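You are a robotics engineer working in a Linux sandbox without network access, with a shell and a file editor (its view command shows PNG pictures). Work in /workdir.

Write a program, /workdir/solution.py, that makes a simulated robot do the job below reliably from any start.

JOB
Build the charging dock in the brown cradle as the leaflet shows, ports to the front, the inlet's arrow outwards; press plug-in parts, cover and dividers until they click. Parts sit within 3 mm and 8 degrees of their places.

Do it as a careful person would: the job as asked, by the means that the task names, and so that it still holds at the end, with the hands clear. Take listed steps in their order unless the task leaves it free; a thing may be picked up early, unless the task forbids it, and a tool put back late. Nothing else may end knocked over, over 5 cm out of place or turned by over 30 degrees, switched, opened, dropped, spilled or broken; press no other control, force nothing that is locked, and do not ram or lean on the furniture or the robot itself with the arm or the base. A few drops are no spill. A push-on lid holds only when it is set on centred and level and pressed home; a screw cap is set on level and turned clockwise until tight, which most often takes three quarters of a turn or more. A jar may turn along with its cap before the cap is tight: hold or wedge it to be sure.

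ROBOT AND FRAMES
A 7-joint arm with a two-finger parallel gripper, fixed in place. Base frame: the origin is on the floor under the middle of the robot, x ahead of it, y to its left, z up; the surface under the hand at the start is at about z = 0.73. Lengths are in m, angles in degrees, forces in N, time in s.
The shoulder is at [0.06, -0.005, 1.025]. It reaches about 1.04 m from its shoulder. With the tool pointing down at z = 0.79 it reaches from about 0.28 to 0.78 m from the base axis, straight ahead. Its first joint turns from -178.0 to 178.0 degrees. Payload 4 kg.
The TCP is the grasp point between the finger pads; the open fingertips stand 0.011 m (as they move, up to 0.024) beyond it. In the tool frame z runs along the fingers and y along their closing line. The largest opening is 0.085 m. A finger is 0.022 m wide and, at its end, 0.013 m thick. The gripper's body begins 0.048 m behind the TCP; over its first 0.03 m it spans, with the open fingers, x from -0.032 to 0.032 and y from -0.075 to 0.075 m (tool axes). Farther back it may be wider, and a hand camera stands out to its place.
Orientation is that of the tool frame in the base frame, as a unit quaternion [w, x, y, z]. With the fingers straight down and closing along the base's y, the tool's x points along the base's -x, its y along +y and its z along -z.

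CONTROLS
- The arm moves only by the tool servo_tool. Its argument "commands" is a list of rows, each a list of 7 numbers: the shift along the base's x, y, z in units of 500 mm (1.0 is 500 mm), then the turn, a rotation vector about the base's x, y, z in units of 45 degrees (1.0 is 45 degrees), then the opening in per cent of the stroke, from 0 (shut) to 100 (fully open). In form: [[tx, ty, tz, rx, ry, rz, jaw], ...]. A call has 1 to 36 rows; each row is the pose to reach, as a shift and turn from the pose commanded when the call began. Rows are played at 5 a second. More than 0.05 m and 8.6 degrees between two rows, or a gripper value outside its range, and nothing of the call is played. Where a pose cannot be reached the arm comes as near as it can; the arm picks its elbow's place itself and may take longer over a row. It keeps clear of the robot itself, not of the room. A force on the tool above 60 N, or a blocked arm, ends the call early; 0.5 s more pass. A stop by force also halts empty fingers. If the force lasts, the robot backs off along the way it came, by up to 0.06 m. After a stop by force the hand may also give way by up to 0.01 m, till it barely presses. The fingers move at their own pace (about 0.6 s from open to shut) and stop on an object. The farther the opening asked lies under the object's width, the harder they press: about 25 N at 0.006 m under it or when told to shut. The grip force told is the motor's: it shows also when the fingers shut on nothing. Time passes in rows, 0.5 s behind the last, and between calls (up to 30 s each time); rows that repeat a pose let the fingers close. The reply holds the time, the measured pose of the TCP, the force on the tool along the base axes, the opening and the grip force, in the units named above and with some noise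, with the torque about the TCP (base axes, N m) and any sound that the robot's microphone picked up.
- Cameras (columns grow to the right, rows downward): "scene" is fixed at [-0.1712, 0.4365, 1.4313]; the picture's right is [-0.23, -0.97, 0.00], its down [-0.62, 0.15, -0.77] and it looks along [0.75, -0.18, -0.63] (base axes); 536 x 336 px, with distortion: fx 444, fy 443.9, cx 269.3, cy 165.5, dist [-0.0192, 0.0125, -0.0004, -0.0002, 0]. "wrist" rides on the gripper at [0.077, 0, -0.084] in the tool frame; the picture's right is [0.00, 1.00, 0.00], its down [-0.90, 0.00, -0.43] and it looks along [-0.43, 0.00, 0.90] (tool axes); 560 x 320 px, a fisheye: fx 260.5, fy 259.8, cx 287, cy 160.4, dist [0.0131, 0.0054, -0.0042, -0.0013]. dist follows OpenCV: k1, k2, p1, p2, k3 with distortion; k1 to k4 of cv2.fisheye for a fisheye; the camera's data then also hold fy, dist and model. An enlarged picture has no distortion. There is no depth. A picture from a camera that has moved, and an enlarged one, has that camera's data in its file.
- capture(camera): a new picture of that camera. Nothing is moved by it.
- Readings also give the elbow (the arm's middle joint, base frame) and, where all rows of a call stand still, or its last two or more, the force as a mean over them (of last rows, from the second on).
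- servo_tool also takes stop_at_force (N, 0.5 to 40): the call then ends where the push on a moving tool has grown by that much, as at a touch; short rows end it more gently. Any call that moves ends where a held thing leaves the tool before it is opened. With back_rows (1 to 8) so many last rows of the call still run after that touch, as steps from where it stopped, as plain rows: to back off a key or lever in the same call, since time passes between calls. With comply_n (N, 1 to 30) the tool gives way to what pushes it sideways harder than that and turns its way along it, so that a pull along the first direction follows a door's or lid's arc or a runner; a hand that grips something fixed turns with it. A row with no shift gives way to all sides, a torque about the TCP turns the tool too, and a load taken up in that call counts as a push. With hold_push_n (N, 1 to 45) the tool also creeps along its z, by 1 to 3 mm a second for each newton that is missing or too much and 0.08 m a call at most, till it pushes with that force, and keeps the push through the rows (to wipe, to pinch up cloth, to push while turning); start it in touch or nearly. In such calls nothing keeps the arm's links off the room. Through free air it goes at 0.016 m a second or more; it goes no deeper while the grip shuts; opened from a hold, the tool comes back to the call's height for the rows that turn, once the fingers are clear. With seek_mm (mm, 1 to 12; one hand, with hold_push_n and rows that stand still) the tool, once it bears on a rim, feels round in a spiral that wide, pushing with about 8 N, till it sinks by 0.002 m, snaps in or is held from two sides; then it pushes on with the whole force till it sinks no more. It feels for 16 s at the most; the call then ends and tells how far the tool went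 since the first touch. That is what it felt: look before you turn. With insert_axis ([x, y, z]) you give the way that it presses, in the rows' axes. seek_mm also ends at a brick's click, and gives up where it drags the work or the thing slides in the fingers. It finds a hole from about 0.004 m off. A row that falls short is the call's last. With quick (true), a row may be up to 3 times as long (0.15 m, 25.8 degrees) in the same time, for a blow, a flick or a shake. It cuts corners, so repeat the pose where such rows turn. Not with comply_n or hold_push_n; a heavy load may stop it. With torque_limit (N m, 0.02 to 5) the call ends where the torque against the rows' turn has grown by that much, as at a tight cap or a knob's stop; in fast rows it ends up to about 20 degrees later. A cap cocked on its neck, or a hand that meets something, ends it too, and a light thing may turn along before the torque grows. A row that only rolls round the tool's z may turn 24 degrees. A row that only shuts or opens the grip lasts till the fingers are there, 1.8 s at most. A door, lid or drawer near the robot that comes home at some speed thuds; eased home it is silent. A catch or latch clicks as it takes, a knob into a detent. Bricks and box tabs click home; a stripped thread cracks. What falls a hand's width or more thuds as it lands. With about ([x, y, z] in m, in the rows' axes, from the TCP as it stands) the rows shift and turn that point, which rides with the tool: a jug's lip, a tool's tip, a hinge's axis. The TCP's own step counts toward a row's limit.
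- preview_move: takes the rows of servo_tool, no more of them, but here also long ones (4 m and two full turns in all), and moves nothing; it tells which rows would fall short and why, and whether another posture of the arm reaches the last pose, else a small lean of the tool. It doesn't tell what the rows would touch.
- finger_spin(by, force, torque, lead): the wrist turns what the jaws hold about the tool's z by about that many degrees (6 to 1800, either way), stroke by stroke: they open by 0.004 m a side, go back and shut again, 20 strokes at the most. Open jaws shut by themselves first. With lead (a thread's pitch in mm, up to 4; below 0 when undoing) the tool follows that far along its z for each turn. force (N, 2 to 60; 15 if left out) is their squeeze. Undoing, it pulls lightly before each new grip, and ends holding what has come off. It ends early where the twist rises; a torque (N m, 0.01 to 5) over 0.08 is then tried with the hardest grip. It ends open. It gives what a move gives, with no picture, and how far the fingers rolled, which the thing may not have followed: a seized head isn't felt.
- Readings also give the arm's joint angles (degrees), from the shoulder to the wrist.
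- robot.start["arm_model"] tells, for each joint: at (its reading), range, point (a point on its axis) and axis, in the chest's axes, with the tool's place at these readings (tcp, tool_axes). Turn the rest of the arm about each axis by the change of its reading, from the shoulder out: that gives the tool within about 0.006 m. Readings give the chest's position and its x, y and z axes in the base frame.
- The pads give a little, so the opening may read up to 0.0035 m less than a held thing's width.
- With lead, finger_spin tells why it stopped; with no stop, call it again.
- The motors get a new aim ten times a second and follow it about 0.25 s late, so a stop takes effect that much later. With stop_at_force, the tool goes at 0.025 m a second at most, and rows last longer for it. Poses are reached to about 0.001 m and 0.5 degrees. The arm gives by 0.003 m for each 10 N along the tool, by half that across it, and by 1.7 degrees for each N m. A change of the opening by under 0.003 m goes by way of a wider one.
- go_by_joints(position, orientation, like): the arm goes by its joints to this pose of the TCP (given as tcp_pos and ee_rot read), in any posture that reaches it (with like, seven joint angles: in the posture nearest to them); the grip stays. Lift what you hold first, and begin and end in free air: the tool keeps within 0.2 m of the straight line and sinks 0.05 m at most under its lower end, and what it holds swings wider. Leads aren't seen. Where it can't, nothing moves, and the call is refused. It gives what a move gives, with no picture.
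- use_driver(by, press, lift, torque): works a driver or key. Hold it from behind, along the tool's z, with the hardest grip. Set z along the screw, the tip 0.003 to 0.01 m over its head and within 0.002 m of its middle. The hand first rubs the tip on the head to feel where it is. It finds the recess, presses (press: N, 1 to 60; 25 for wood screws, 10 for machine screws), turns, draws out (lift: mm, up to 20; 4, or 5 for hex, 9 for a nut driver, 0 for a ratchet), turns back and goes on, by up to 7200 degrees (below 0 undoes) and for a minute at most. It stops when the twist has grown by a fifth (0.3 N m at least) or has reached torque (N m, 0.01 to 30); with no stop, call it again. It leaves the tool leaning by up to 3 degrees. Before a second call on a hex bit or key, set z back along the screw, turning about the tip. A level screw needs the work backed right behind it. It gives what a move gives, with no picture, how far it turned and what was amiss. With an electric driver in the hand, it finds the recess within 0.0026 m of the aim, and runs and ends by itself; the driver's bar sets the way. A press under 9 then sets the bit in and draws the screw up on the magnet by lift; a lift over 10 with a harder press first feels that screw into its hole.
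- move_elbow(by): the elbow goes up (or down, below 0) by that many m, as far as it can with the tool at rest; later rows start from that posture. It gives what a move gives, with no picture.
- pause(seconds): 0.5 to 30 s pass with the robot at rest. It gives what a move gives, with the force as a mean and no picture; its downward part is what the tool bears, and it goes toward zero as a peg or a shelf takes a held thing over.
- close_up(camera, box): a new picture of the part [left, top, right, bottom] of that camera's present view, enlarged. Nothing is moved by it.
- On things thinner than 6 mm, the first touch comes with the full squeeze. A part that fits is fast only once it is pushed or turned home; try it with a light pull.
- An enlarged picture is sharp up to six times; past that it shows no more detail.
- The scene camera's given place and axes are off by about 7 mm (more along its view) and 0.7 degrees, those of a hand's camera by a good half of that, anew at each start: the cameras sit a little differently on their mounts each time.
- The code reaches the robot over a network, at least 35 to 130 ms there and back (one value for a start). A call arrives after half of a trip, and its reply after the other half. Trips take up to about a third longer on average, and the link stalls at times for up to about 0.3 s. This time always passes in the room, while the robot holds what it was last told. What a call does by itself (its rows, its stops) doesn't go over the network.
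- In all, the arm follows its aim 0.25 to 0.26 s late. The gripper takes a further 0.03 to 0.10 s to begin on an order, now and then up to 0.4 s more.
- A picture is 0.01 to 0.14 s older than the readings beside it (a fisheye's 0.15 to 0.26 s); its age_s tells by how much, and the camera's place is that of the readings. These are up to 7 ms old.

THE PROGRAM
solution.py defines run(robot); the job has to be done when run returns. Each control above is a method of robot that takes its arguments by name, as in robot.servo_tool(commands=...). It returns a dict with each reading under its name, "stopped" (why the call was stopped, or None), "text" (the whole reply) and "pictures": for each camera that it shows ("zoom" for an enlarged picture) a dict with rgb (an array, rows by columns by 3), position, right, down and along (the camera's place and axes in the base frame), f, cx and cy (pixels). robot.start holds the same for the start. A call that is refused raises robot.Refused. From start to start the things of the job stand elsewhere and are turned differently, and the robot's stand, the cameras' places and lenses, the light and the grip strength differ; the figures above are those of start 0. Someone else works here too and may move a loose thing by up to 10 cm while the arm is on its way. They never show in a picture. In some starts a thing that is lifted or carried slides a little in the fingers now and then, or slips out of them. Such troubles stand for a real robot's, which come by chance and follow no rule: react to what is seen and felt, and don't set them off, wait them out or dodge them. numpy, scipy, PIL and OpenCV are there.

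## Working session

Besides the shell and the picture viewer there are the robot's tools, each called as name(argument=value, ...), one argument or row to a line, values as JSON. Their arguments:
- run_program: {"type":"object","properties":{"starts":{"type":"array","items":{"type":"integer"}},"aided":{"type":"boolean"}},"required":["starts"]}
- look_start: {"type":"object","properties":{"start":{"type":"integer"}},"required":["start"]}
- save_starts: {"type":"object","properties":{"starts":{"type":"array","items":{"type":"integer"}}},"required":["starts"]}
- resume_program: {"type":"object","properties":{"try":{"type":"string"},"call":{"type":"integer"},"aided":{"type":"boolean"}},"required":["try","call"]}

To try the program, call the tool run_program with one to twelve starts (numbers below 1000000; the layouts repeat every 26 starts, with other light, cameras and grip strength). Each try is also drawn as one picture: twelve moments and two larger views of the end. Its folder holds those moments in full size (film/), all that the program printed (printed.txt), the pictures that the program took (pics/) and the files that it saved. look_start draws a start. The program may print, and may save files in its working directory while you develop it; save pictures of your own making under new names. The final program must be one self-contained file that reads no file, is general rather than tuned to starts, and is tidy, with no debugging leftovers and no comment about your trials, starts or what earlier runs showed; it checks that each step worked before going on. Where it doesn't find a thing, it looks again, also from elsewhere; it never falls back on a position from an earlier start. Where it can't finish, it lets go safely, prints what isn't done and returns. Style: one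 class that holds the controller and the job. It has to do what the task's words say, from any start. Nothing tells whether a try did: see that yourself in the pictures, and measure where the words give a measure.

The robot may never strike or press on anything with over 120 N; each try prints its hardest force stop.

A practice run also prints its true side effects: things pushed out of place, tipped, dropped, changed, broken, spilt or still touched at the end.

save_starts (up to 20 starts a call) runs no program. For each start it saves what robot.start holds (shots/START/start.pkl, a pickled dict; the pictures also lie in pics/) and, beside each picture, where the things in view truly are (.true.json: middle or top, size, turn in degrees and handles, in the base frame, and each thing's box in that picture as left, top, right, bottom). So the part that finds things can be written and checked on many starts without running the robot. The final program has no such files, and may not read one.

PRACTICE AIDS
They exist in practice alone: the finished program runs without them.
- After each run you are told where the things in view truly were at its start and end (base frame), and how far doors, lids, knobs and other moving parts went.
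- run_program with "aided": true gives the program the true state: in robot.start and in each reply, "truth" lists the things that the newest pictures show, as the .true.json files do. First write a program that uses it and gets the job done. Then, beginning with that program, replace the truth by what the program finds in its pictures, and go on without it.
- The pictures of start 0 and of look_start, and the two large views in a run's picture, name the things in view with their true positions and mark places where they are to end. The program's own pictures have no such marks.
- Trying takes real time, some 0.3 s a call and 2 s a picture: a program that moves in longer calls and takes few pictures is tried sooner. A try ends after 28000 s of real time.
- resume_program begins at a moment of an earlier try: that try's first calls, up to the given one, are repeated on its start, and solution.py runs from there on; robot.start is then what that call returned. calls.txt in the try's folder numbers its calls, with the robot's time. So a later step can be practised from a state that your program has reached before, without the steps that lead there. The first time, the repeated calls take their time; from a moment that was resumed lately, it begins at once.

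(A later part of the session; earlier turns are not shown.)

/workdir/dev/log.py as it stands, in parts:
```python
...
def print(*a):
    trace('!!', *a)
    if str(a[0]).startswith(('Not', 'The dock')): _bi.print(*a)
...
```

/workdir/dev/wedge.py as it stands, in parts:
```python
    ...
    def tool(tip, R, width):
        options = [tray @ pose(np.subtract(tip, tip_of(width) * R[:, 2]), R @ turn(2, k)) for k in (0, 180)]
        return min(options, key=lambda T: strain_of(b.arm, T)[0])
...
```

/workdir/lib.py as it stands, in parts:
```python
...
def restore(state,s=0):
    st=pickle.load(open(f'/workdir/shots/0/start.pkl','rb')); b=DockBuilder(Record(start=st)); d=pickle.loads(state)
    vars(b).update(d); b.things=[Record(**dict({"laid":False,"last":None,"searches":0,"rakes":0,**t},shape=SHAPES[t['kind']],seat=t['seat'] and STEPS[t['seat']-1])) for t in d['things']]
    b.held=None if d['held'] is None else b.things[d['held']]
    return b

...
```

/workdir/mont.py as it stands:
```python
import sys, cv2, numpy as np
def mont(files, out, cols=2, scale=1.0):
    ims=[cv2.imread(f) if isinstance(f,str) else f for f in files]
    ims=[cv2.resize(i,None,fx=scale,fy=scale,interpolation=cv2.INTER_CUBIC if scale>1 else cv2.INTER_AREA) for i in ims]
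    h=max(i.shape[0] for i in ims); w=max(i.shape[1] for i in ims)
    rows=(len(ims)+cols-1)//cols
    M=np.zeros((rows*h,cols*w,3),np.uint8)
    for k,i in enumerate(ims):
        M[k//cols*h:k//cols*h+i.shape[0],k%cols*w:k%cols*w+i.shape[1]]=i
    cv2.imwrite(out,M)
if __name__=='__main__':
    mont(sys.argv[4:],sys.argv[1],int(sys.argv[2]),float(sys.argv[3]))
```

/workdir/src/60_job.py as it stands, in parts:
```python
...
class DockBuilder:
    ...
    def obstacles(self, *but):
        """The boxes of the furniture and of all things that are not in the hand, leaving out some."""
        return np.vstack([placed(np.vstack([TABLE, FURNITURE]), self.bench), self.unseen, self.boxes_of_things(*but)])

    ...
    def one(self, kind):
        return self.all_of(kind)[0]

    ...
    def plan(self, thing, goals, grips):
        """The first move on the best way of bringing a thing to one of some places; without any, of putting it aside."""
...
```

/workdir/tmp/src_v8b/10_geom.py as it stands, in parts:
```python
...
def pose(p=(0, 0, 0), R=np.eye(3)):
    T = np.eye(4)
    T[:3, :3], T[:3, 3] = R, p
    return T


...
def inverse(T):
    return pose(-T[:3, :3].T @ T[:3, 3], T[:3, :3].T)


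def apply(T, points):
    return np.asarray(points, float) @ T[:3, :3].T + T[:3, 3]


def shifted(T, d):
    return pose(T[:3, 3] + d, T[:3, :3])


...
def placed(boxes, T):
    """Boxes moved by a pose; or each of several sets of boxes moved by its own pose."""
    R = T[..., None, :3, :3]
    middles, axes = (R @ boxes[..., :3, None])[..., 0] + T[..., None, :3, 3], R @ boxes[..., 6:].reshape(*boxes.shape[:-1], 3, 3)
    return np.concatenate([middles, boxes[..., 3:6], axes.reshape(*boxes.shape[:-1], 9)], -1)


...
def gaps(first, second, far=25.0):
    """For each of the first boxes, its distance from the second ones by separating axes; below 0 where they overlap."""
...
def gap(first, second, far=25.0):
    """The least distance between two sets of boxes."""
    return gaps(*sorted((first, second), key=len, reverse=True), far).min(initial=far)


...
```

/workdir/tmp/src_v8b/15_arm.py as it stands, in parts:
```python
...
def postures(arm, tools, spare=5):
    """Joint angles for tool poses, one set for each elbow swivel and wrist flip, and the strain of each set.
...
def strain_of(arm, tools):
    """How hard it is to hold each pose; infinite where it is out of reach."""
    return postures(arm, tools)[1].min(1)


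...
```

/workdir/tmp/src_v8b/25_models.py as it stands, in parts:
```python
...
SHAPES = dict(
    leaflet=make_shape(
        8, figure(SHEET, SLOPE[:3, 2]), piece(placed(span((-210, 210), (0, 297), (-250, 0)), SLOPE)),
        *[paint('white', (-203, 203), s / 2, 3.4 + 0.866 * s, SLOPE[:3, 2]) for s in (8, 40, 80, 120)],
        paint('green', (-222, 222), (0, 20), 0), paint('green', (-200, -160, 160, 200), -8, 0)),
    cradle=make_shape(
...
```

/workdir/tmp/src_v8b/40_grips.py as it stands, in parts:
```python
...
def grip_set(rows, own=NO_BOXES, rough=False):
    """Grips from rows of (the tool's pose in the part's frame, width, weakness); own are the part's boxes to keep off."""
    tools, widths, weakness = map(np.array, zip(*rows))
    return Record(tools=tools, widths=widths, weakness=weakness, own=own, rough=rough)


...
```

View /workdir/runs/036_start541/film.png

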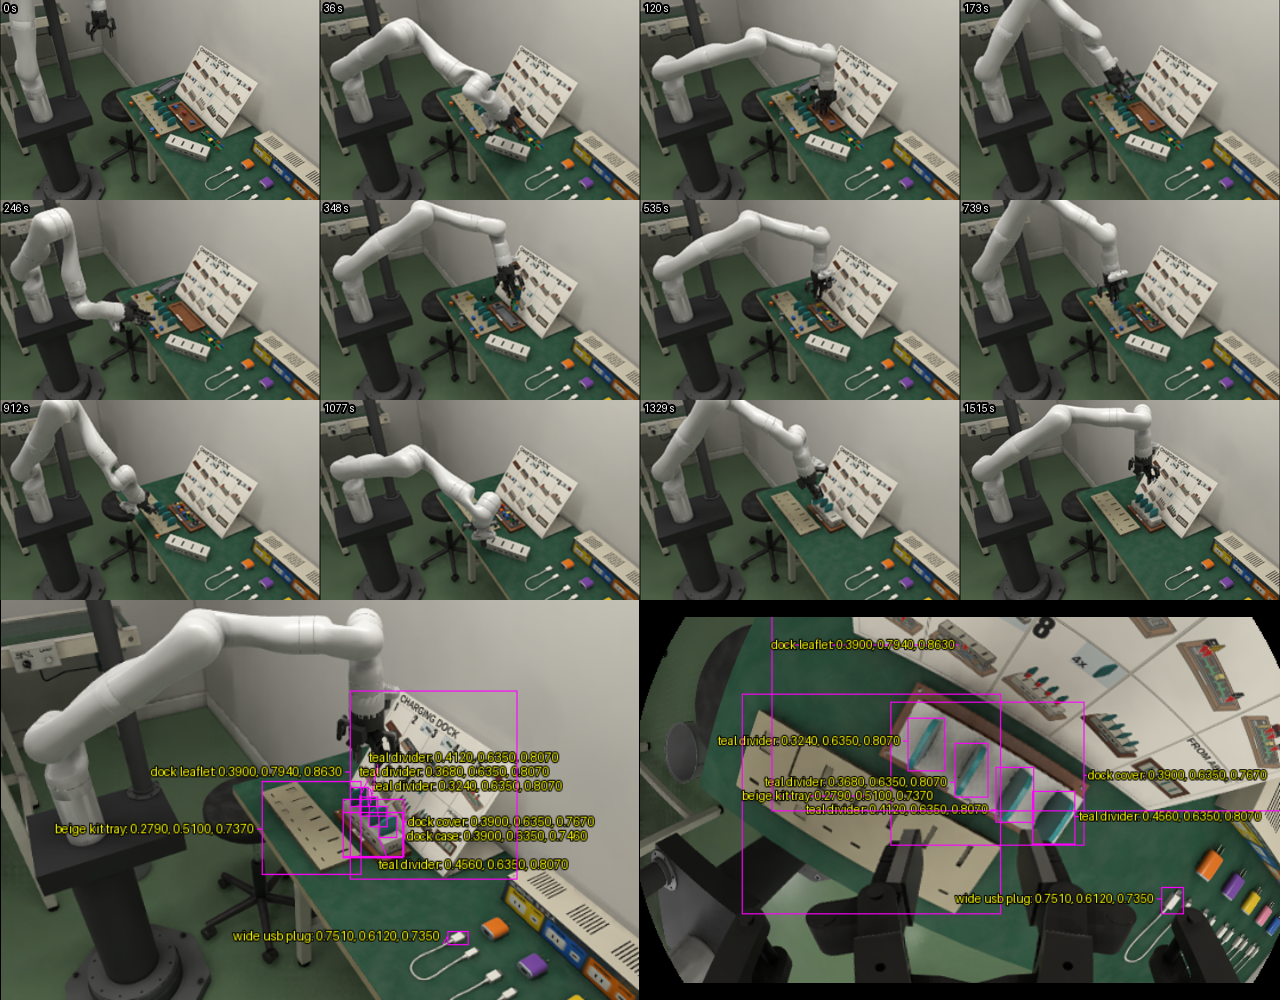

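```bash
cd /workdir && cat > t84.py <<'EOF'
from lib import *
import re
d=pickle.load(open('runs/036_start1265/log.pkl','rb'))
print(list(d['states']))
b=restore(d['states'][231]); thing=b.held
print('tool',b.tool[:3,3],b.joints,'bench',apply(inverse(b.bench),b.tool[:3,3]),'z axis',b.tool[:3,2])
load,around=b.load(),b.obstacles()
print('gap',gap(placed(load,b.tool),around,45), 'strain',strain_of(b.arm,b.tool), strain_of(b.arm,shifted(b.tool,(0,0,60))))
grip=[(inverse(thing.in_hand),thing.width,0)]
t=time.time()
m=b.plan(thing,[],grip_set(grip)) or b.plan(thing,[],grip_set(grip,rough=True))
print(time.time()-t, m.cost, m.place.pose[:3,3], apply(inverse(b.bench),m.place.pose[:3,3]))
goal=m.place.pose@inverse(thing.in_hand); above=shifted(goal,(0,0,34))
q,strain=postures(b.arm,[above,goal],0); print(q[0][np.isfinite(strain[0])].round())
for k,bx in [('leaflet',placed(SHAPES['leaflet'].boxes,b.one('leaflet').pose))]:
    print(k,gaps(placed(load,b.tool),bx,45).round(1))
for dv in [(0,0,60),(-30,0,0),(-30,0,30),(0,30,0),(0,30,30),(-30,30,30)]:
    T=shifted(b.tool,dv); print(dv,gap(placed(load,T),around,45),strain_of(b.arm,T))
EOF
python3 t84.py; sed -n '/^#22[0-9] /,$p' runs/036_start1265/texts.txt | grep -E "^#|tcp_pos|joint|short|stopped" | cut -c1-200 | head -60
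```

```text
[76, 104, 132, 160, 188, 209, 231, 232, 233, 234, 235, 236, 237]
tool [863.3 270.7 864.2] [ 24.9  72.9  -1.1  20.5  21.7  62.8 137.5] bench [-260.59  178.57  134.17] z axis [ 0.5  -0.11 -0.86]
gap 5.422140758633525 strain [0.77] [inf]
0.42263197898864746 10.9990942143159 [ 630.02 -235.02  730.03] [245. -55.   0.]
[[  -9.   68.   -0.   45.   27.   84.   54.]
 [ -13.   69.  -13.   45.   38.   87.   50.]
 [  -5.   69.   13.   45.   15.   82.   59.]
 [ -17.   70.  -27.   45.   50.   91.   46.]
 [  -0.   70.   27.   45.    3.   81.   65.]
 [ -21.   73.  -42.   45.   63.   96.   42.]
 [   4.   73.   42.   45.  -12.   82.   71.]
 [  -9.   68.    0.   45. -153.  -84. -126.]
 [ -13.   69.  -13.   45. -142.  -87. -130.]
 [  -5.   69.   13.   45. -165.  -82. -121.]
 [ -17.   70.  -27.   45. -130.  -91. -134.]
 [ -21.   73.  -42.   45. -117.  -96. -138.]
 [   4.   73.   42.   45.  168.  -82. -109.]]
leaflet [40.6 35.8 18.8 14.9  9.1 45.  45.  45.  45.  45.   5.4 28.7 41.8 45.  43.2 45.  45. ]
(0, 0, 60) 14.969875486731311 [inf]
(-30, 0, 0) 14.049463153052901 [0.16]
(-30, 0, 30) 16.984800195895847 [0.15]
(0, 30, 0) 33.01653505064982 [inf]
(0, 30, 30) 33.0408658438337 [inf]
(-30, 30, 30) 39.12223991556425 [0.37]
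#220 close_up {'camera': 'wrist'} 
#221 servo_tool {'commands': (1, [0.0, 0.0, 0.0, 0.0, 0.0, 0.0, 33.8])} 
tcp_pos: [0.8049, 0.2934, 0.8598]
joint angles: [31.0, 64.3, -0.6, 42.7, 33.3, 54.7, 113.9]
joints allow a turn about the tool's z of: [320.0, -70.0]
#222 go_by_joints {'position': [0.850015683056706, 0.2731154770229257, 0.8007030245744046], 'orientation': [0.25740120729276555, 0.10096674225253496, 0.9606343835461697, -0.027053957048967996], 'like'
tcp_pos: [0.8503, 0.2726, 0.8008]
joint angles: [25.3, 73.4, 0.1, 30.5, 21.9, 53.5, 132.8]
#223 pause {'seconds': 0.5} 
tcp_pos: [0.85, 0.2727, 0.8009]
joint angles: [25.4, 73.4, 0.0, 30.6, 22.0, 53.5, 132.8]
#224 close_up {'camera': 'wrist'} 
#225 servo_tool {'commands': (3, [-1.1, 0.2, -17.9, -0.4, -0.8, 0.3, 33.8])} 
tcp_pos: [0.8482, 0.2735, 0.7826]
joint angles: [26.1, 73.7, 1.2, 33.7, 23.1, 49.9, 130.9]
joints allow a turn about the tool's z of: [330.0, -50.0]
#226 servo_tool {'commands': (8, [14.0, -3.0, -24.1, 0.0, 0.0, 0.0, 33.8]), 'stop_at_force': 5} 
tcp_pos: [0.8628, 0.27, 0.7588]
joint angles: [25.2, 78.5, 0.7, 27.0, 22.7, 51.5, 132.6]
joints allow a turn about the tool's z of: [320.0, -40.0]
#227 servo_tool {'commands': (1, [0.0, 0.0, 0.0, 0.0, 0.0, 0.0, 0.0])} 
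tcp_pos: [0.8637, 0.2704, 0.7592]
joint angles: [25.2, 78.8, 0.6, 26.4, 22.7, 51.8, 132.8]
joints allow a turn about the tool's z of: [320.0, -40.0]
#228 pause {'seconds': 0.5} 
tcp_pos: [0.8637, 0.2704, 0.7592]
joint angles: [25.2, 78.8, 0.6, 26.4, 22.7, 51.7, 132.7]
#229 servo_tool {'commands': (5, [0.0, 0.0, 18.0, 0.0, 0.0, 0.0, 0.0]), 'stop_at_force': 12} 
tcp_pos: [0.8625, 0.2699, 0.7772]
joint angles: [25.1, 77.1, 0.4, 26.9, 22.6, 52.9, 133.2]
joints allow a turn about the tool's z of: [320.0, -40.0]
#230 servo_tool {'commands': (4, [0.0, 0.0, 27.0, 0.0, 0.0, 0.0, 0.0])} 
tcp_pos: [0.863, 0.2698, 0.8046]
joint angles: [25.0, 75.4, -0.1, 25.8, 22.4, 55.5, 134.5]
joints allow a turn about the tool's z of: [320.0, -40.0]
#231 servo_tool {'commands': (6, [0.0, 0.0, 60.0, 0.0, 0.0, 0.0, 0.0]), 'stop_at_force': 10} 
tcp_pos: [0.8633, 0.2707, 0.8642]
joint angles: [24.9, 72.9, -1.1, 20.5, 21.7, 62.8, 137.5]
joints allow a turn about the tool's z of: [320.0, -40.0]
#232 pause {'seconds': 0.5} 
tcp_pos: [0.8632, 0.2706, 0.8638]
joint angles: [24.9, 73.0, -1.1, 20.5, 21.7, 62.8, 137.5]
#233 pause {'seconds': 0.5} 
tcp_pos: [0.8632, 0.2706, 0.8638]
joint angles: [24.9, 73.0, -1.1, 20.5, 21.7, 62.8, 137.5]
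#234 pause {'seconds': 0.5} 
tcp_pos: [0.8632, 0.2706, 0.8638]
joint angles: [24.9, 73.0, -1.1, 20.5, 21.7, 62.8, 137.5]
#235 pause {'seconds': 0.5} 
tcp_pos: [0.8632, 0.2706, 0.8638]
joint angles: [24.9, 73.0, -1.1, 20.5, 21.7, 62.8, 137.5]
#236 pause {'seconds': 0.5} 
tcp_pos: [0.8632, 0.2706, 0.8638]
joint angles: [24.9, 73.0, -1.1, 20.5, 21.7, 62.8, 137.5]
#237 pause {'seconds': 0.5} 
tcp_pos: [0.8632, 0.2706, 0.8638]
joint angles: [24.9, 73.0, -1.1, 20.5, 21.7, 62.8, 137.5]
#238 pause {'seconds': 0.5} 
tcp_pos: [0.8632, 0.2706, 0.8638]
joint angles: [24.9, 73.0, -1.1, 20.5, 21.7, 62.8, 137.5]
```

```bash
cd /workdir && sed -n '/=== step 4/,/=== step 5/p' runs/036_start647/trace.txt | cut -c1-150; echo; sed -n '/=== step 4/,/=== step 5/p' runs/036_start837/trace.txt | cut -c1-150; echo; sed -n '/=== step 3/,/=== step 4/p' runs/036_start200/trace.txt | cut -c1-150; echo;  sed -n '/=== step 4/,/=== step 5/p' runs/036_start410/trace.txt | cut -c1-170; cat dev/press.py
```

```text
 429 === step 4 inlet call 221 real 943
 441 inspect inlet 0.69 lead 0.27
 441 plan inlet > case  cost 2.1 w 24.0 margins [6. 6.] tilts 0 0
 455 hover inlet verdict 0.36 change (-0.2 0.3 -0.5 | 0.5 1.4 -0.5) view 51
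 455 !! Trouble: the inlet has moved
 455 === step 4 inlet call 233 real 974
 465 inspect inlet 0.61 lead 0.26
 485 inspect inlet 0.70 lead 0.26
 499 inspect inlet 0.59 lead 0.26
 516 inspect inlet 0.72 lead 0.25
 516 plan inlet > case  cost 2.1 w 24.0 margins [6. 6.] tilts 0 0
 527 hover inlet verdict 0.19 change (-0.3 -0.7 -0.8 | -1.1 -0.8 -0.6) view 58
 527 !! Trouble: the inlet has moved
 527 === step 4 inlet call 257 real 1117
 537 inspect inlet 0.72 lead 0.28
 550 inspect inlet 0.56 lead 0.28
 575 inspect inlet 0.66 lead 0.28
 575 plan inlet > case  cost 4.9 w 24.0 margins [6. 3.] tilts 16 15
 590 hover inlet verdict 0.00 change (-0.0 0.5 -0.2 | -0.1 -0.6 0.2) view 64
 590 !! Trouble: the inlet has moved
 590 === step 4 inlet call 278 real 1235
 600 inspect inlet 0.62 lead 0.27
 618 inspect inlet 0.69 lead 0.23
 630 inspect inlet 0.54 lead 0.28
 643 inspect inlet 0.73 lead 0.27
 643 plan inlet > case  cost 4.9 w 24.0 margins [6. 3.] tilts 16 15
 650 hover inlet verdict 0.63 change (-0.4 -0.1 -0.6 | 0.1 -0.6 -0.2) view 71
 657 gripped inlet width 24.0 for 24.0 off (-0.7 0.9 0.3 | 0.1 0.2 -0.1)
 664 refit case (0.3 -0.5 0.0 | 0.0 0.0 0.1) 0.83
 664 slide None view 72
 667   #314 servo stop4 at [-0.3  1.  11.7] F 1 w 24.0 touch 
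 669   #315 servo stop7 at [-1.1  0.2  0.3] F 1 w 24.0 touch 
 673 put inlet (-0.9 -0.8 0.3 | -0.2 -0.1 0.2)
 678 after inlet (-1.4 -0.7 0.0 | 0.0 -0.0 0.1) 0.83 0.76 lead 0.36 view 73
 678 === step 5 sink call 320 real 1354

 319 === step 4 inlet call 180 real 892
 329 inspect inlet 0.73 lead 0.26
 329 plan inlet > case  cost 2.6 w 24.0 margins [6. 6.] tilts 0 0
 339 hover inlet verdict 0.66 change (0.3 -0.1 -0.1 | -0.4 0.6 0.8) view 38
 345 gripped inlet width 24.0 for 24.0 off (-0.2 -0.2 0.5 | 0.4 -0.0 -0.1)
 356 refit case (-0.0 -0.2 0.0 | -0.0 0.0 -0.2) 0.68
 356 slide None view 39
 359   #204 servo stop4 at [ 0.1  0.6 13.2] F 1 w 24.0 touch 
 361   #205 servo hold8 seek3 at [-1.1 -3.5  0.3] F 8 w 24.0  
 379 put inlet (1.3 -2.5 0.3 | 1.0 0.6 -0.3)
 385 after inlet (1.0 -1.4 0.0 | 0.0 -0.0 -0.9) 0.42 0.38 lead 0.15 view 40
 392 after inlet (-0.6 -1.1 0.0 | 0.0 0.0 -1.9) 0.23 0.25 lead 0.06 view 41
 401 after inlet (1.4 -1.7 -0.0 | 0.0 -0.0 0.6) 0.46 0.49 lead 0.16 view 42
 401 !! Trouble: the inlet does not sit in its place
 401 === step 4 inlet call 216 real 987
 418 inspect inlet 0.60 lead 0.00
 435 inspect inlet 0.59 lead -0.01
 464 inspect inlet 0.59 lead 0.02
 464 plan inlet > None  cost 14.9 w 25.6 margins [6. 6.] tilts 6 0
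 502 hover inlet verdict 0.00 change (-0.3 0.7 -0.6 | 0.8 -0.4 0.0) view 47
 502 !! Trouble: the inlet has moved
 502 === step 4 inlet call 234 real 1232
 518 inspect inlet 0.57 lead -0.00
 529 inspect inlet 0.56 lead 0.25
 551 inspect inlet 0.61 lead 0.25
 574 inspect inlet 0.63 lead 0.00
 597 inspect inlet 0.57 lead 0.27
 612 inspect inlet 0.62 lead 0.27
 612 plan inlet > case  cost 2.3 w 24.0 margins [6. 6.] tilts 1 0
 632 hover inlet verdict 0.67 change (-0.5 0.1 0.3 | 0.1 -0.4 2.2) view 56
 638 gripped inlet width 24.0 for 24.0 off (-0.2 -0.4 0.3 | -0.2 -0.2 -0.3)
 643 refit case (0.6 -0.8 0.0 | -0.0 0.0 -0.0) 0.72
 643 slide None view 57
 646   #278 servo stop4 at [-0.2 -0.9 11.7] F 1 w 24.0 touch 
 648   #279 servo stop7 at [0.2 0.1 0.2] F 1 w 24.0 touch 
 651 put inlet (-0.1 0.2 0.1 | 0.0 0.2 -0.2)
 656 after inlet (0.2 0.6 -0.0 | -0.0 0.0 0.6) 0.71 0.68 lead 0.25 view 58
 656 === step 5 sink call 284 real 1460

 352 === step 3 wall call 185 real 875
 363 inspect wall 0.95 lead 0.00
 363 plan wall > case  cost 1.7 w 3.0 margins [6. 6.] tilts 0 0
 374 hover wall verdict 0.90 change (0.3 -0.3 0.1 | -0.3 -0.2 0.2) view 37
 381 gripped wall width 2.3 for 3.0 off (0.3 0.9 0.4 | 0.4 0.2 0.0)
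 390 refit case (0.2 0.3 -0.0 | 0.0 -0.0 0.0) 0.77
 390 slide None view 38
 393   #212 servo stop4 at [-0.1  0.2  0. ] F 1 w 2.3 touch 
 396 put wall (-0.2 0.2 0.0 | -0.0 0.1 0.1)
 402 after wall (-0.6 -1.5 0.0 | -0.0 0.0 0.3) 0.60 0.00 lead 0.00 view 39
 409 after wall (-0.7 0.1 -0.0 | 0.0 -0.0 -0.2) 0.49 0.22 lead -0.00 view 40
 422 after wall (-0.7 0.3 0.0 | -0.0 -0.0 -1.0) 0.43 0.30 lead -0.00 view 41
 422 !! Trouble: the wall does not sit in its place
 422 === step 3 wall call 223 real 947
 441 inspect wall 0.77 lead 0.00
 441 plan wall > case  cost 1.5 w 3.0 margins [6. 6.] tilts 5 0
 458 hover wall verdict 0.89 change (-0.3 0.4 0.0 | 0.3 0.0 -0.2) view 44
 464 gripped wall width 2.0 for 3.0 off (-0.3 0.1 -0.7 | -0.1 -0.2 -0.0)
 470 refit case (0.2 0.1 -0.0 | 0.0 -0.0 -0.0) 0.76
 470 slide None view 45
 473   #248 servo stop4 at [-0.4 -0.   0.4] F 1 w 2.0 touch 
 477 put wall (0.3 -0.2 0.4 | -0.2 0.1 0.1)
 482 after wall (-0.0 0.1 -0.0 | -0.0 -0.0 0.2) 0.79 0.90 lead 0.00 view 46
 482 === step 4 inlet call 253 real 1018

 516 === step 4 inlet call 269 real 1151
 541 inspect inlet 0.85 lead 0.21
 541 plan inlet > None rough cost 30.5 w 29.7 margins [1.7 1.7] tilts 60 60
 564 hover inlet verdict 0.81 change (-0.3 0.4 -0.2 | -0.4 0.1 -0.4) view 56
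 570 gripped inlet width 29.2 for 29.7 off (-0.3 -0.6 -0.5 | -0.5 0.0 0.0)
 574 refused [  77.9   75.5    1.6   49.2   74.2   54.1 -113.3] [ 66.  52.   1.  78.  54.  -9. -65.] [366. 763. 899.]
 584 refused [  51.5   56.   -27.6   77.7  123.    10.1 -116.6] [ 54.  29.   0. 107.  35. -72. -16.] [ 313.  636. 1260.]
 593 refused [  17.9   91.9 -117.9  106.7  166.6   35.5  -60. ] [ 52.  57.   0. 114.  30. -52.  -5.] [361. 579. 787.]
 610   #307 servo stop3 at [-0.3 -0.1 16.6] F 2 w 24.0 touch 
 614 !! Trouble: something lies where the inlet was to be put
 614 === step 4 inlet call 308 real 1289
 624   #314 go_by at [ 290.7 -296.1   92.8] F 0 w 0.0 the held thing left the tool; the commanded pose is now the measured o 
 626 !! Trouble: the arm was stopped on its way: the held thing left the tool; the commanded pose is now the measured one
 626 === step 4 inlet call 315 real 1304
 627 !! The inlet has slipped out.
 652 found inlet 0.61 [232. -72.   9.] [-1.    0.02 -0.02]
 685 inspect inlet 0.54 lead 0.02
 699 inspect inlet 0.60 lead 0.09
 712 inspect inlet 0.68 lead 0.14
 734 inspect inlet 0.53 lead 0.06
 749 inspect inlet 0.57 lead 0.07
 767 inspect inlet 0.64 lead 0.11
 767 plan inlet > None  cost 20.4 w 25.6 margins [6. 6.] tilts 2 0
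 804 hover inlet verdict 0.72 change (0.3 0.9 0.5 | -0.6 0.5 -3.1) view 68
 810 gripped inlet width 25.9 for 25.6 off (0.6 -0.2 -1.0 | 0.0 0.3 -0.1)
 821   #369 servo stop3 at [-0.   0.2 -0.3] F 2 w 25.9 touch 
 823 put inlet (-0.3 0.2 -0.1 | 0.0 -0.0 0.0)
 835 inspect inlet 0.79 lead 0.17
 835 plan inlet > None  cost 13.2 w 24.0 margins [6. 6.] tilts 46 45
 862 hover inlet verdict 0.71 change (-1.0 0.2 0.2 | 0.8 -0.5 -0.2) view 71
 868 gripped inlet width 24.1 for 24.0 off (0.2 0.4 0.1 | 0.1 -0.3 0.3)
 884   #397 servo stop3 at [-0.4 -1.   0.4] F 2 w 24.1 touch 
 886 put inlet (0.4 1.1 0.5 | -0.0 0.1 -0.1)
 902 inspect inlet 0.79 lead 0.24
 902 plan inlet > case  cost 2.9 w 24.0 margins [6. 6.] tilts 1 0
 909 hover inlet verdict 0.84 change (0.1 -0.0 -0.2 | -0.1 1.4 1.1) view 74
 915 gripped inlet width 24.0 for 24.0 off (0.3 1.7 0.4 | 0.0 0.2 0.5)
 929 refit case (-0.6 -0.7 -0.0 | 0.0 0.0 -0.0) 0.72
 929 slide None view 75
 932   #424 servo stop4 at [ 0.7 -0.2  2.2] F 1 w 24.0 touch 
 935   #425 servo stop6 at [ 0.7 -0.3  2.1] F 1 w 24.0 touch 
 937 put inlet (0.7 0.3 2.1 | -0.0 -0.1 0.2)
 942 after inlet (1.3 0.2 0.0 | 0.0 0.0 0.7) 0.80 0.62 lead 0.26 view 76
 942 === step 5 sink call 430 real 1741

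_fit3 = DockBuilder.fit_part
def _fit4(self, step):
    _fit3(self, step)
    if int(1e4 * self.robot.start['tcp_pos'][0]) % 3 == 0 and [step is s for s in STEPS].index(True) in (9, 13, 15):
        self.persist(self.press_on, [t for t in self.things if t.seat is step][0], tries=1); self.set_opening(STROKE / 2)
DockBuilder.fit_part = _fit4
```

```bash
cd /workdir && B=036 python3 vt.py 4 0.8 647:455,527,590,650 837:385,392,401,502 200:402,409,422 410:942 && sed -n 1,215p src/35_find.py
```

```text
# ---------------------------------------------------------------- finding things in pictures

# Ranges of hue (degrees), of saturation plus a quarter of the brightness (per cent), and of brightness (to 255).
ANY = (-999, 999)
COLOURS = dict(
    green=((105, 162), (27, 70), ANY), brown=((12, 31), (40, 78), ANY), beige=((30, 62), (24, 56), (85, 999)),
    white=(ANY, (-9, 45), (150, 999)), grey=(ANY, (-9, 31), (80, 200)), slate=(ANY, (-9, 28), (-99, 125)),
    pale=(ANY, (-9, 40), (90, 999)), steel=(ANY, (-9, 31), (45, 200)),
    blue=((198, 235), (42, 999), ANY), orange=((16, 37), (76, 999), ANY), red=((-12, 14), (52, 999), ANY),
    yellow=((37, 64), (62, 999), ANY), gold=((31, 52), (42, 85), ANY), teal=((156, 192), (36, 999), ANY))


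def colour_map(view, colour):
    """How far each pixel is of a colour, from 0 to 1."""
    if colour == 'dark':
        return np.maximum(colour_map(view, 'slate'), np.clip((42 - np.max(cv2.split(blurred(view)), 0)) / 10, 0, 1))
    if colour == 'rough':
        size = 2 * int(1.3 * view.f / view.distance) + 1
        return cv2.dilate(length(edge_map(view)), np.ones((size, size)))
    if colour == 'recess':
        light, size = np.mean(cv2.split(blurred(view)), 0), 2 * int(6 * view.f / view.distance) + 3
        dip = cv2.morphologyEx(light, cv2.MORPH_BLACKHAT, np.ones((size, size)))
        return np.clip((dip / (light + dip + 10) - 0.1) / 0.15, 0, 1)
    if colour in ('fins', 'mark'):
        light = np.min(cv2.split(blurred(view)), 0)
        size = 2 * int((1.3 if colour == 'fins' else 7) * view.f / view.distance) + 3
        thin = cv2.morphologyEx(light, cv2.MORPH_TOPHAT, np.ones((size, size))) / (light + 20)
        if colour == 'mark':
            return np.clip((thin - 0.25) / 0.15, 0, 1) * np.clip((light - 70) / 30, 0, 1)
        stripes = np.clip((thin - 0.12) / 0.12, 0, 1) * np.clip((light - 60) / 30, 0, 1)
        return np.minimum(cv2.blur(stripes, (2 * size - 1,) * 2) * 3, 1)
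    hue, saturation, brightness = cv2.split(cv2.cvtColor(blurred(view), cv2.COLOR_RGB2HSV))
    share = 1.0
    for value, (low, high), soft in zip(((hue + 30) % 360 - 30, 100 * saturation + brightness / 10, brightness),
                                        COLOURS[colour], (5, 8, 25)):
        share = share * np.clip(np.minimum(value - low, high - value) / soft + 0.5, 0, 1)
    return share


def edge_map(view):
    """Edges as vectors of twice their angle, so that both senses of an edge look alike."""
    image = blurred(view)
    dx, dy = (cv2.Sobel(image, cv2.CV_32F, *order, scale=1 / 4) for order in ((1, 0), (0, 1)))
    vectors = np.dstack([dot(dx, dx) - dot(dy, dy), 2 * dot(dx, dy)])
    strength = np.sqrt(length(vectors)) / (length(image) + 60)
    share = np.clip((strength - 0.02) / 0.05, 0, 1) * np.minimum(strength / cv2.dilate(strength + 1e-6, np.ones((3, 3))), 1) ** 2
    return unit(vectors) * share[..., None]


def read(view, name, pixels, blur=0.0):
    """Values of a colour's map or of the edges' map, blurred by about so many mm."""
    level = int(round(2 * np.log2(max(blur * view.f / view.distance, 1))))
    if (name, 0) not in view.layers:
        view.layers[name, 0] = (edge_map(view) if name == 'edges' else colour_map(view, name)).astype(np.float32)
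    if (name, level) not in view.layers:
        sigma = 2 ** (level / 2)
        shrink = max(1, int(sigma / 1.4))
        small = cv2.resize(view.layers[name, 0], np.maximum(view.size // shrink, 1), interpolation=cv2.INTER_AREA)
        gain = float(np.hypot(1, sigma)) if name == 'edges' else 1
        view.layers[name, level] = gain * cv2.GaussianBlur(small, (0, 0), sigma / shrink)
    image = view.layers[name, level]
    scale = image.shape[1::-1] / view.size
    return sample(image, pixels if (scale == 1).all() else pixels * scale + (scale - 1) / 2)


def contrast(shape, poses, view, blur):
    """For many poses: how far the skin's colour ends at each point of the body's silhouette, and which points count."""
    R, at = poses[:, :3, :3].transpose(0, 2, 1), poses[:, None, :3, 3]
    points, faces = shape.points[shape.body[::2]], shape.faces[shape.body[::2]]
    rays = (view.camera[:3, 3] - at) @ R.transpose(0, 2, 1) - points
    (inner, seen), (outer, clear) = (
        open_to(view, (points + faces.sum(1) * (shape.radius[0] / 1.2 + side * max(blur, 1))) @ R + at) for side in SIDES)
    seen &= clear & ((dot(rays, faces[:, 0]) > 0) != (dot(rays, faces[:, 1]) > 0))
    return (read(view, shape.skin, inner, blur) - read(view, shape.skin, outer, blur)) * seen, seen


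def spot_weights(shape, poses):
    """How much each spot counts at each pose; the fins are bright only where they face up."""
    return np.abs(shape.weights) * np.where(shape.colours == 'fins', np.clip(2.5 * poses[..., 2, :3] @ shape.normals.T - 1.25, 0, 1), 1)


def likeness(shape, poses, views, blur):
    """How well the views' colours and edges agree with a shape at each of many poses."""
    R, at = poses[:, :3, :3].transpose(0, 2, 1), poses[:, None, :3, 3]
    some = slice(None, None, len(shape.points) // 70 + 1)
    spots, points, along = shape.spots @ R + at, shape.points[some] @ R + at, shape.along[some] @ R
    totals, weights = np.zeros((6, len(poses))), spot_weights(shape, poses)
    for view in in_turn(views):
        eye = (view.camera[:3, 3] - at) @ R.transpose(0, 2, 1)
        pixels, seen = open_to(view, spots)
        weight = seen * weights * np.clip(4 * dot(unit(eye - shape.spots), shape.normals), 0, 1)
        for colour in set(shape.colours):
            these = shape.colours == colour
            value = read(view, colour, pixels[:, these], blur)
            totals[0] += (np.where(shape.weights[these] > 0, value, 1 - value) * weight[:, these]).sum(1)
        totals[1] += weight.sum(1)
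        pixels, seen = open_to(view, points)
        rays = eye - shape.points[some]
        seen &= (dot(rays, shape.faces[some, 0]) > 0) | (dot(rays, shape.faces[some, 1]) > 0)
        dx, dy = np.moveaxis(unit(project(view, points + along)[0] - pixels), 2, 0)
        edges = read(view, 'edges', pixels, blur)
        totals[2] += (np.minimum(edges[..., 0] * (dy * dy - dx * dx) - edges[..., 1] * 2 * dx * dy, 1) * seen).sum(1)
        totals[3] += seen.sum(1)
        if shape.skin:
            totals[4:] += np.sum(contrast(shape, poses, view, blur), 2)
    return totals[0] / (totals[1] + 2) + totals[2] / (totals[3] + 10) + totals[4] / (totals[5] + 5)


def climb(shape, poses, views, steps, keep, level=True):
    """Lets each pose climb by random steps to where it is most like the views; the best ones are returned first."""
    chance, poses = np.random.default_rng(0), np.array(poses)
    arm = np.linalg.norm(shape.size) / 2
    for step in steps:
        for size in (step, step / 2):
            twist = chance.normal(size=(len(poses), 14, 6)) * size * (1, 1, not level, not level, not level, 1)
            twist[:, 0] = 0
            tried = np.repeat(poses, 14, 0)
            middles = tried[:, :3, :3] @ shape.middle + tried[:, :3, 3] + twist.reshape(-1, 6)[:, :3]
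            tried[:, :3, :3] = Rotation.from_rotvec(twist.reshape(-1, 6)[:, 3:] / arm).as_matrix() @ tried[:, :3, :3]
            tried[:, :3, 3] = middles - tried[:, :3, :3] @ shape.middle
            scores = likeness(shape, tried, views, 0.6 * step).reshape(-1, 14)
            poses = tried.reshape(-1, 14, 4, 4)[np.arange(len(poses)), scores.argmax(1)]
        order = np.argsort(-scores.max(1))[:max(keep, len(poses) // 2)]
        poses = poses[order]
    return poses[:keep]


def nearby(shape, T, views):
    """The few level poses near a pose in which a large thing is most like the views."""
    poses = np.array([T @ flat(x, y, 0, yaw) for x in range(-80, 81, 5) for y in range(-40, 41, 5) for yaw in range(-6, 7, 3)])
    scores = np.concatenate([likeness(shape, part, views, 4) for part in np.array_split(poses, 4)])
    return poses[np.argsort(-scores)[:5]]


def peaks(views, colour, area, heights, size, screens=NO_BOXES):
    """The points at some heights over a level grid round which the views show a colour over about this size, the best first."""
    grid = area + np.outer(heights, (0, 0, 1))[:, None, None]
    total, count = np.zeros((2,) + grid.shape[:3])
    for view in in_turn(views):
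        pixels, seen = open_to(view, grid)
        for level, clear in zip(grid, seen):
            clear[clear] = ~hidden(level[clear], view.camera[:3, 3], screens)
        total += read(view, colour, pixels, 1.5) * seen
        count += seen
    share, width = total / (count + (0.3 if len(grid) == 1 else 1)), size / length(area[0, 1] - area[0, 0]) * np.array([0, 1, 1])
    share = ndimage.gaussian_filter(share, width / 3.5) - 0.7 * ndimage.gaussian_filter(share, width)
    found = (share >= ndimage.maximum_filter(share, (width + (3, 0, 0)).astype(int) | 1)) & (share > 0.1 / np.sqrt(len(grid)))
    return grid[found][np.argsort(-share[found])]


def level_grid(T, xs, ys, z, pitch):
    return apply(T, np.stack(np.meshgrid(np.arange(*xs, pitch), np.arange(*ys, pitch), [z]), -1)[:, :, 0])


def within(area, point):
    return length((area - point)[..., :2]).min() < 5


def cropped(views, point, size):
    """The parts of those views, five at most, that best show a field of this size round a point."""
    parts = []
    for view in views:
        (middle,), (depth,) = project(view, point[None])
        half = size / 2 * view.f / max(depth, 50)
        low, high = (np.clip(middle + s * half, 0, view.size).astype(int) for s in SIDES)
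        if depth > 50 and (high - low).min() > half:
            window = np.s_[low[1]:high[1], low[0]:high[0]]
            parts.append(Record(rgb=view.rgb[window], camera=view.camera, f=view.f, middle=view.middle - low, size=high - low,
                                distance=depth, covered=np.ascontiguousarray(view.covered[window]), layers={}))
    return sorted(parts, key=lambda part: -np.prod(part.size) * part.distance / part.f ** 2)[:5]


def views_of(shape, T, views):
    return cropped(views, apply(T, shape.spots.mean(0)), 50 + length(shape.size))


def agreement(shape, T, views, screens=NO_BOXES):
    """The share of a shape's visible spots that have their colour in the views."""
    spots, normals = apply(T, shape.spots), shape.normals @ T[:3, :3].T
    screens, hits, total = np.vstack([grown(placed(shape.boxes, T), -0.45), screens]), 0, 1
    for view in views:
        eye = view.camera[:3, 3]
        pixels, seen = open_to(view, spots)
        seen &= ~hidden(spots + normals, eye, screens)
        weight = seen * spot_weights(shape, T) * np.clip(4 * dot(unit(eye - spots), normals) - 0.4, 0, 1)
        for colour in set(shape.colours[weight > 0]):
            these = shape.colours == colour
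            value = read(view, colour, pixels[these])
            hits += np.where(shape.weights[these] > 0, value, 1 - value) @ weight[these]
        total += weight.sum()
    return hits / total


def verdict(shape, T, views, screens=NO_BOXES):
    """From 0 to 1: how well the views bear out a shape's edges and colours."""
    shares = [support(shape, T, views, screens), agreement(shape, T, views, screens)]
    if shape.skin:
        totals, points = np.array([0.0, 3.0]), apply(T, shape.points[shape.body[::2]])
        for view in views:
            totals += np.concatenate(contrast(shape, T[None], view, 0)) @ ~hidden(points, view.camera[:3, 3], screens)
        shares.append(np.clip(1.15 * totals[0] / totals[1], 0, 1))
    elif shape is SHAPES['sink']:
        shares.append(shares[0])
    return np.prod(shares) ** (1 / len(shares))


QUARTER_TURNS = Rotation.create_group('O').as_matrix().round()
FACES_DOWN = [np.eye(3), turn(0, -90), turn(0, 90), turn(1, 90), turn(1, -90), turn(0, 180)]


def resting(shape, R):
    """The pose of a shape with these axes that stands on z = 0 with its middle over the origin."""
    return pose((*-(R @ shape.middle)[:2], -(shape.hull @ R[2]).min()), R)
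```

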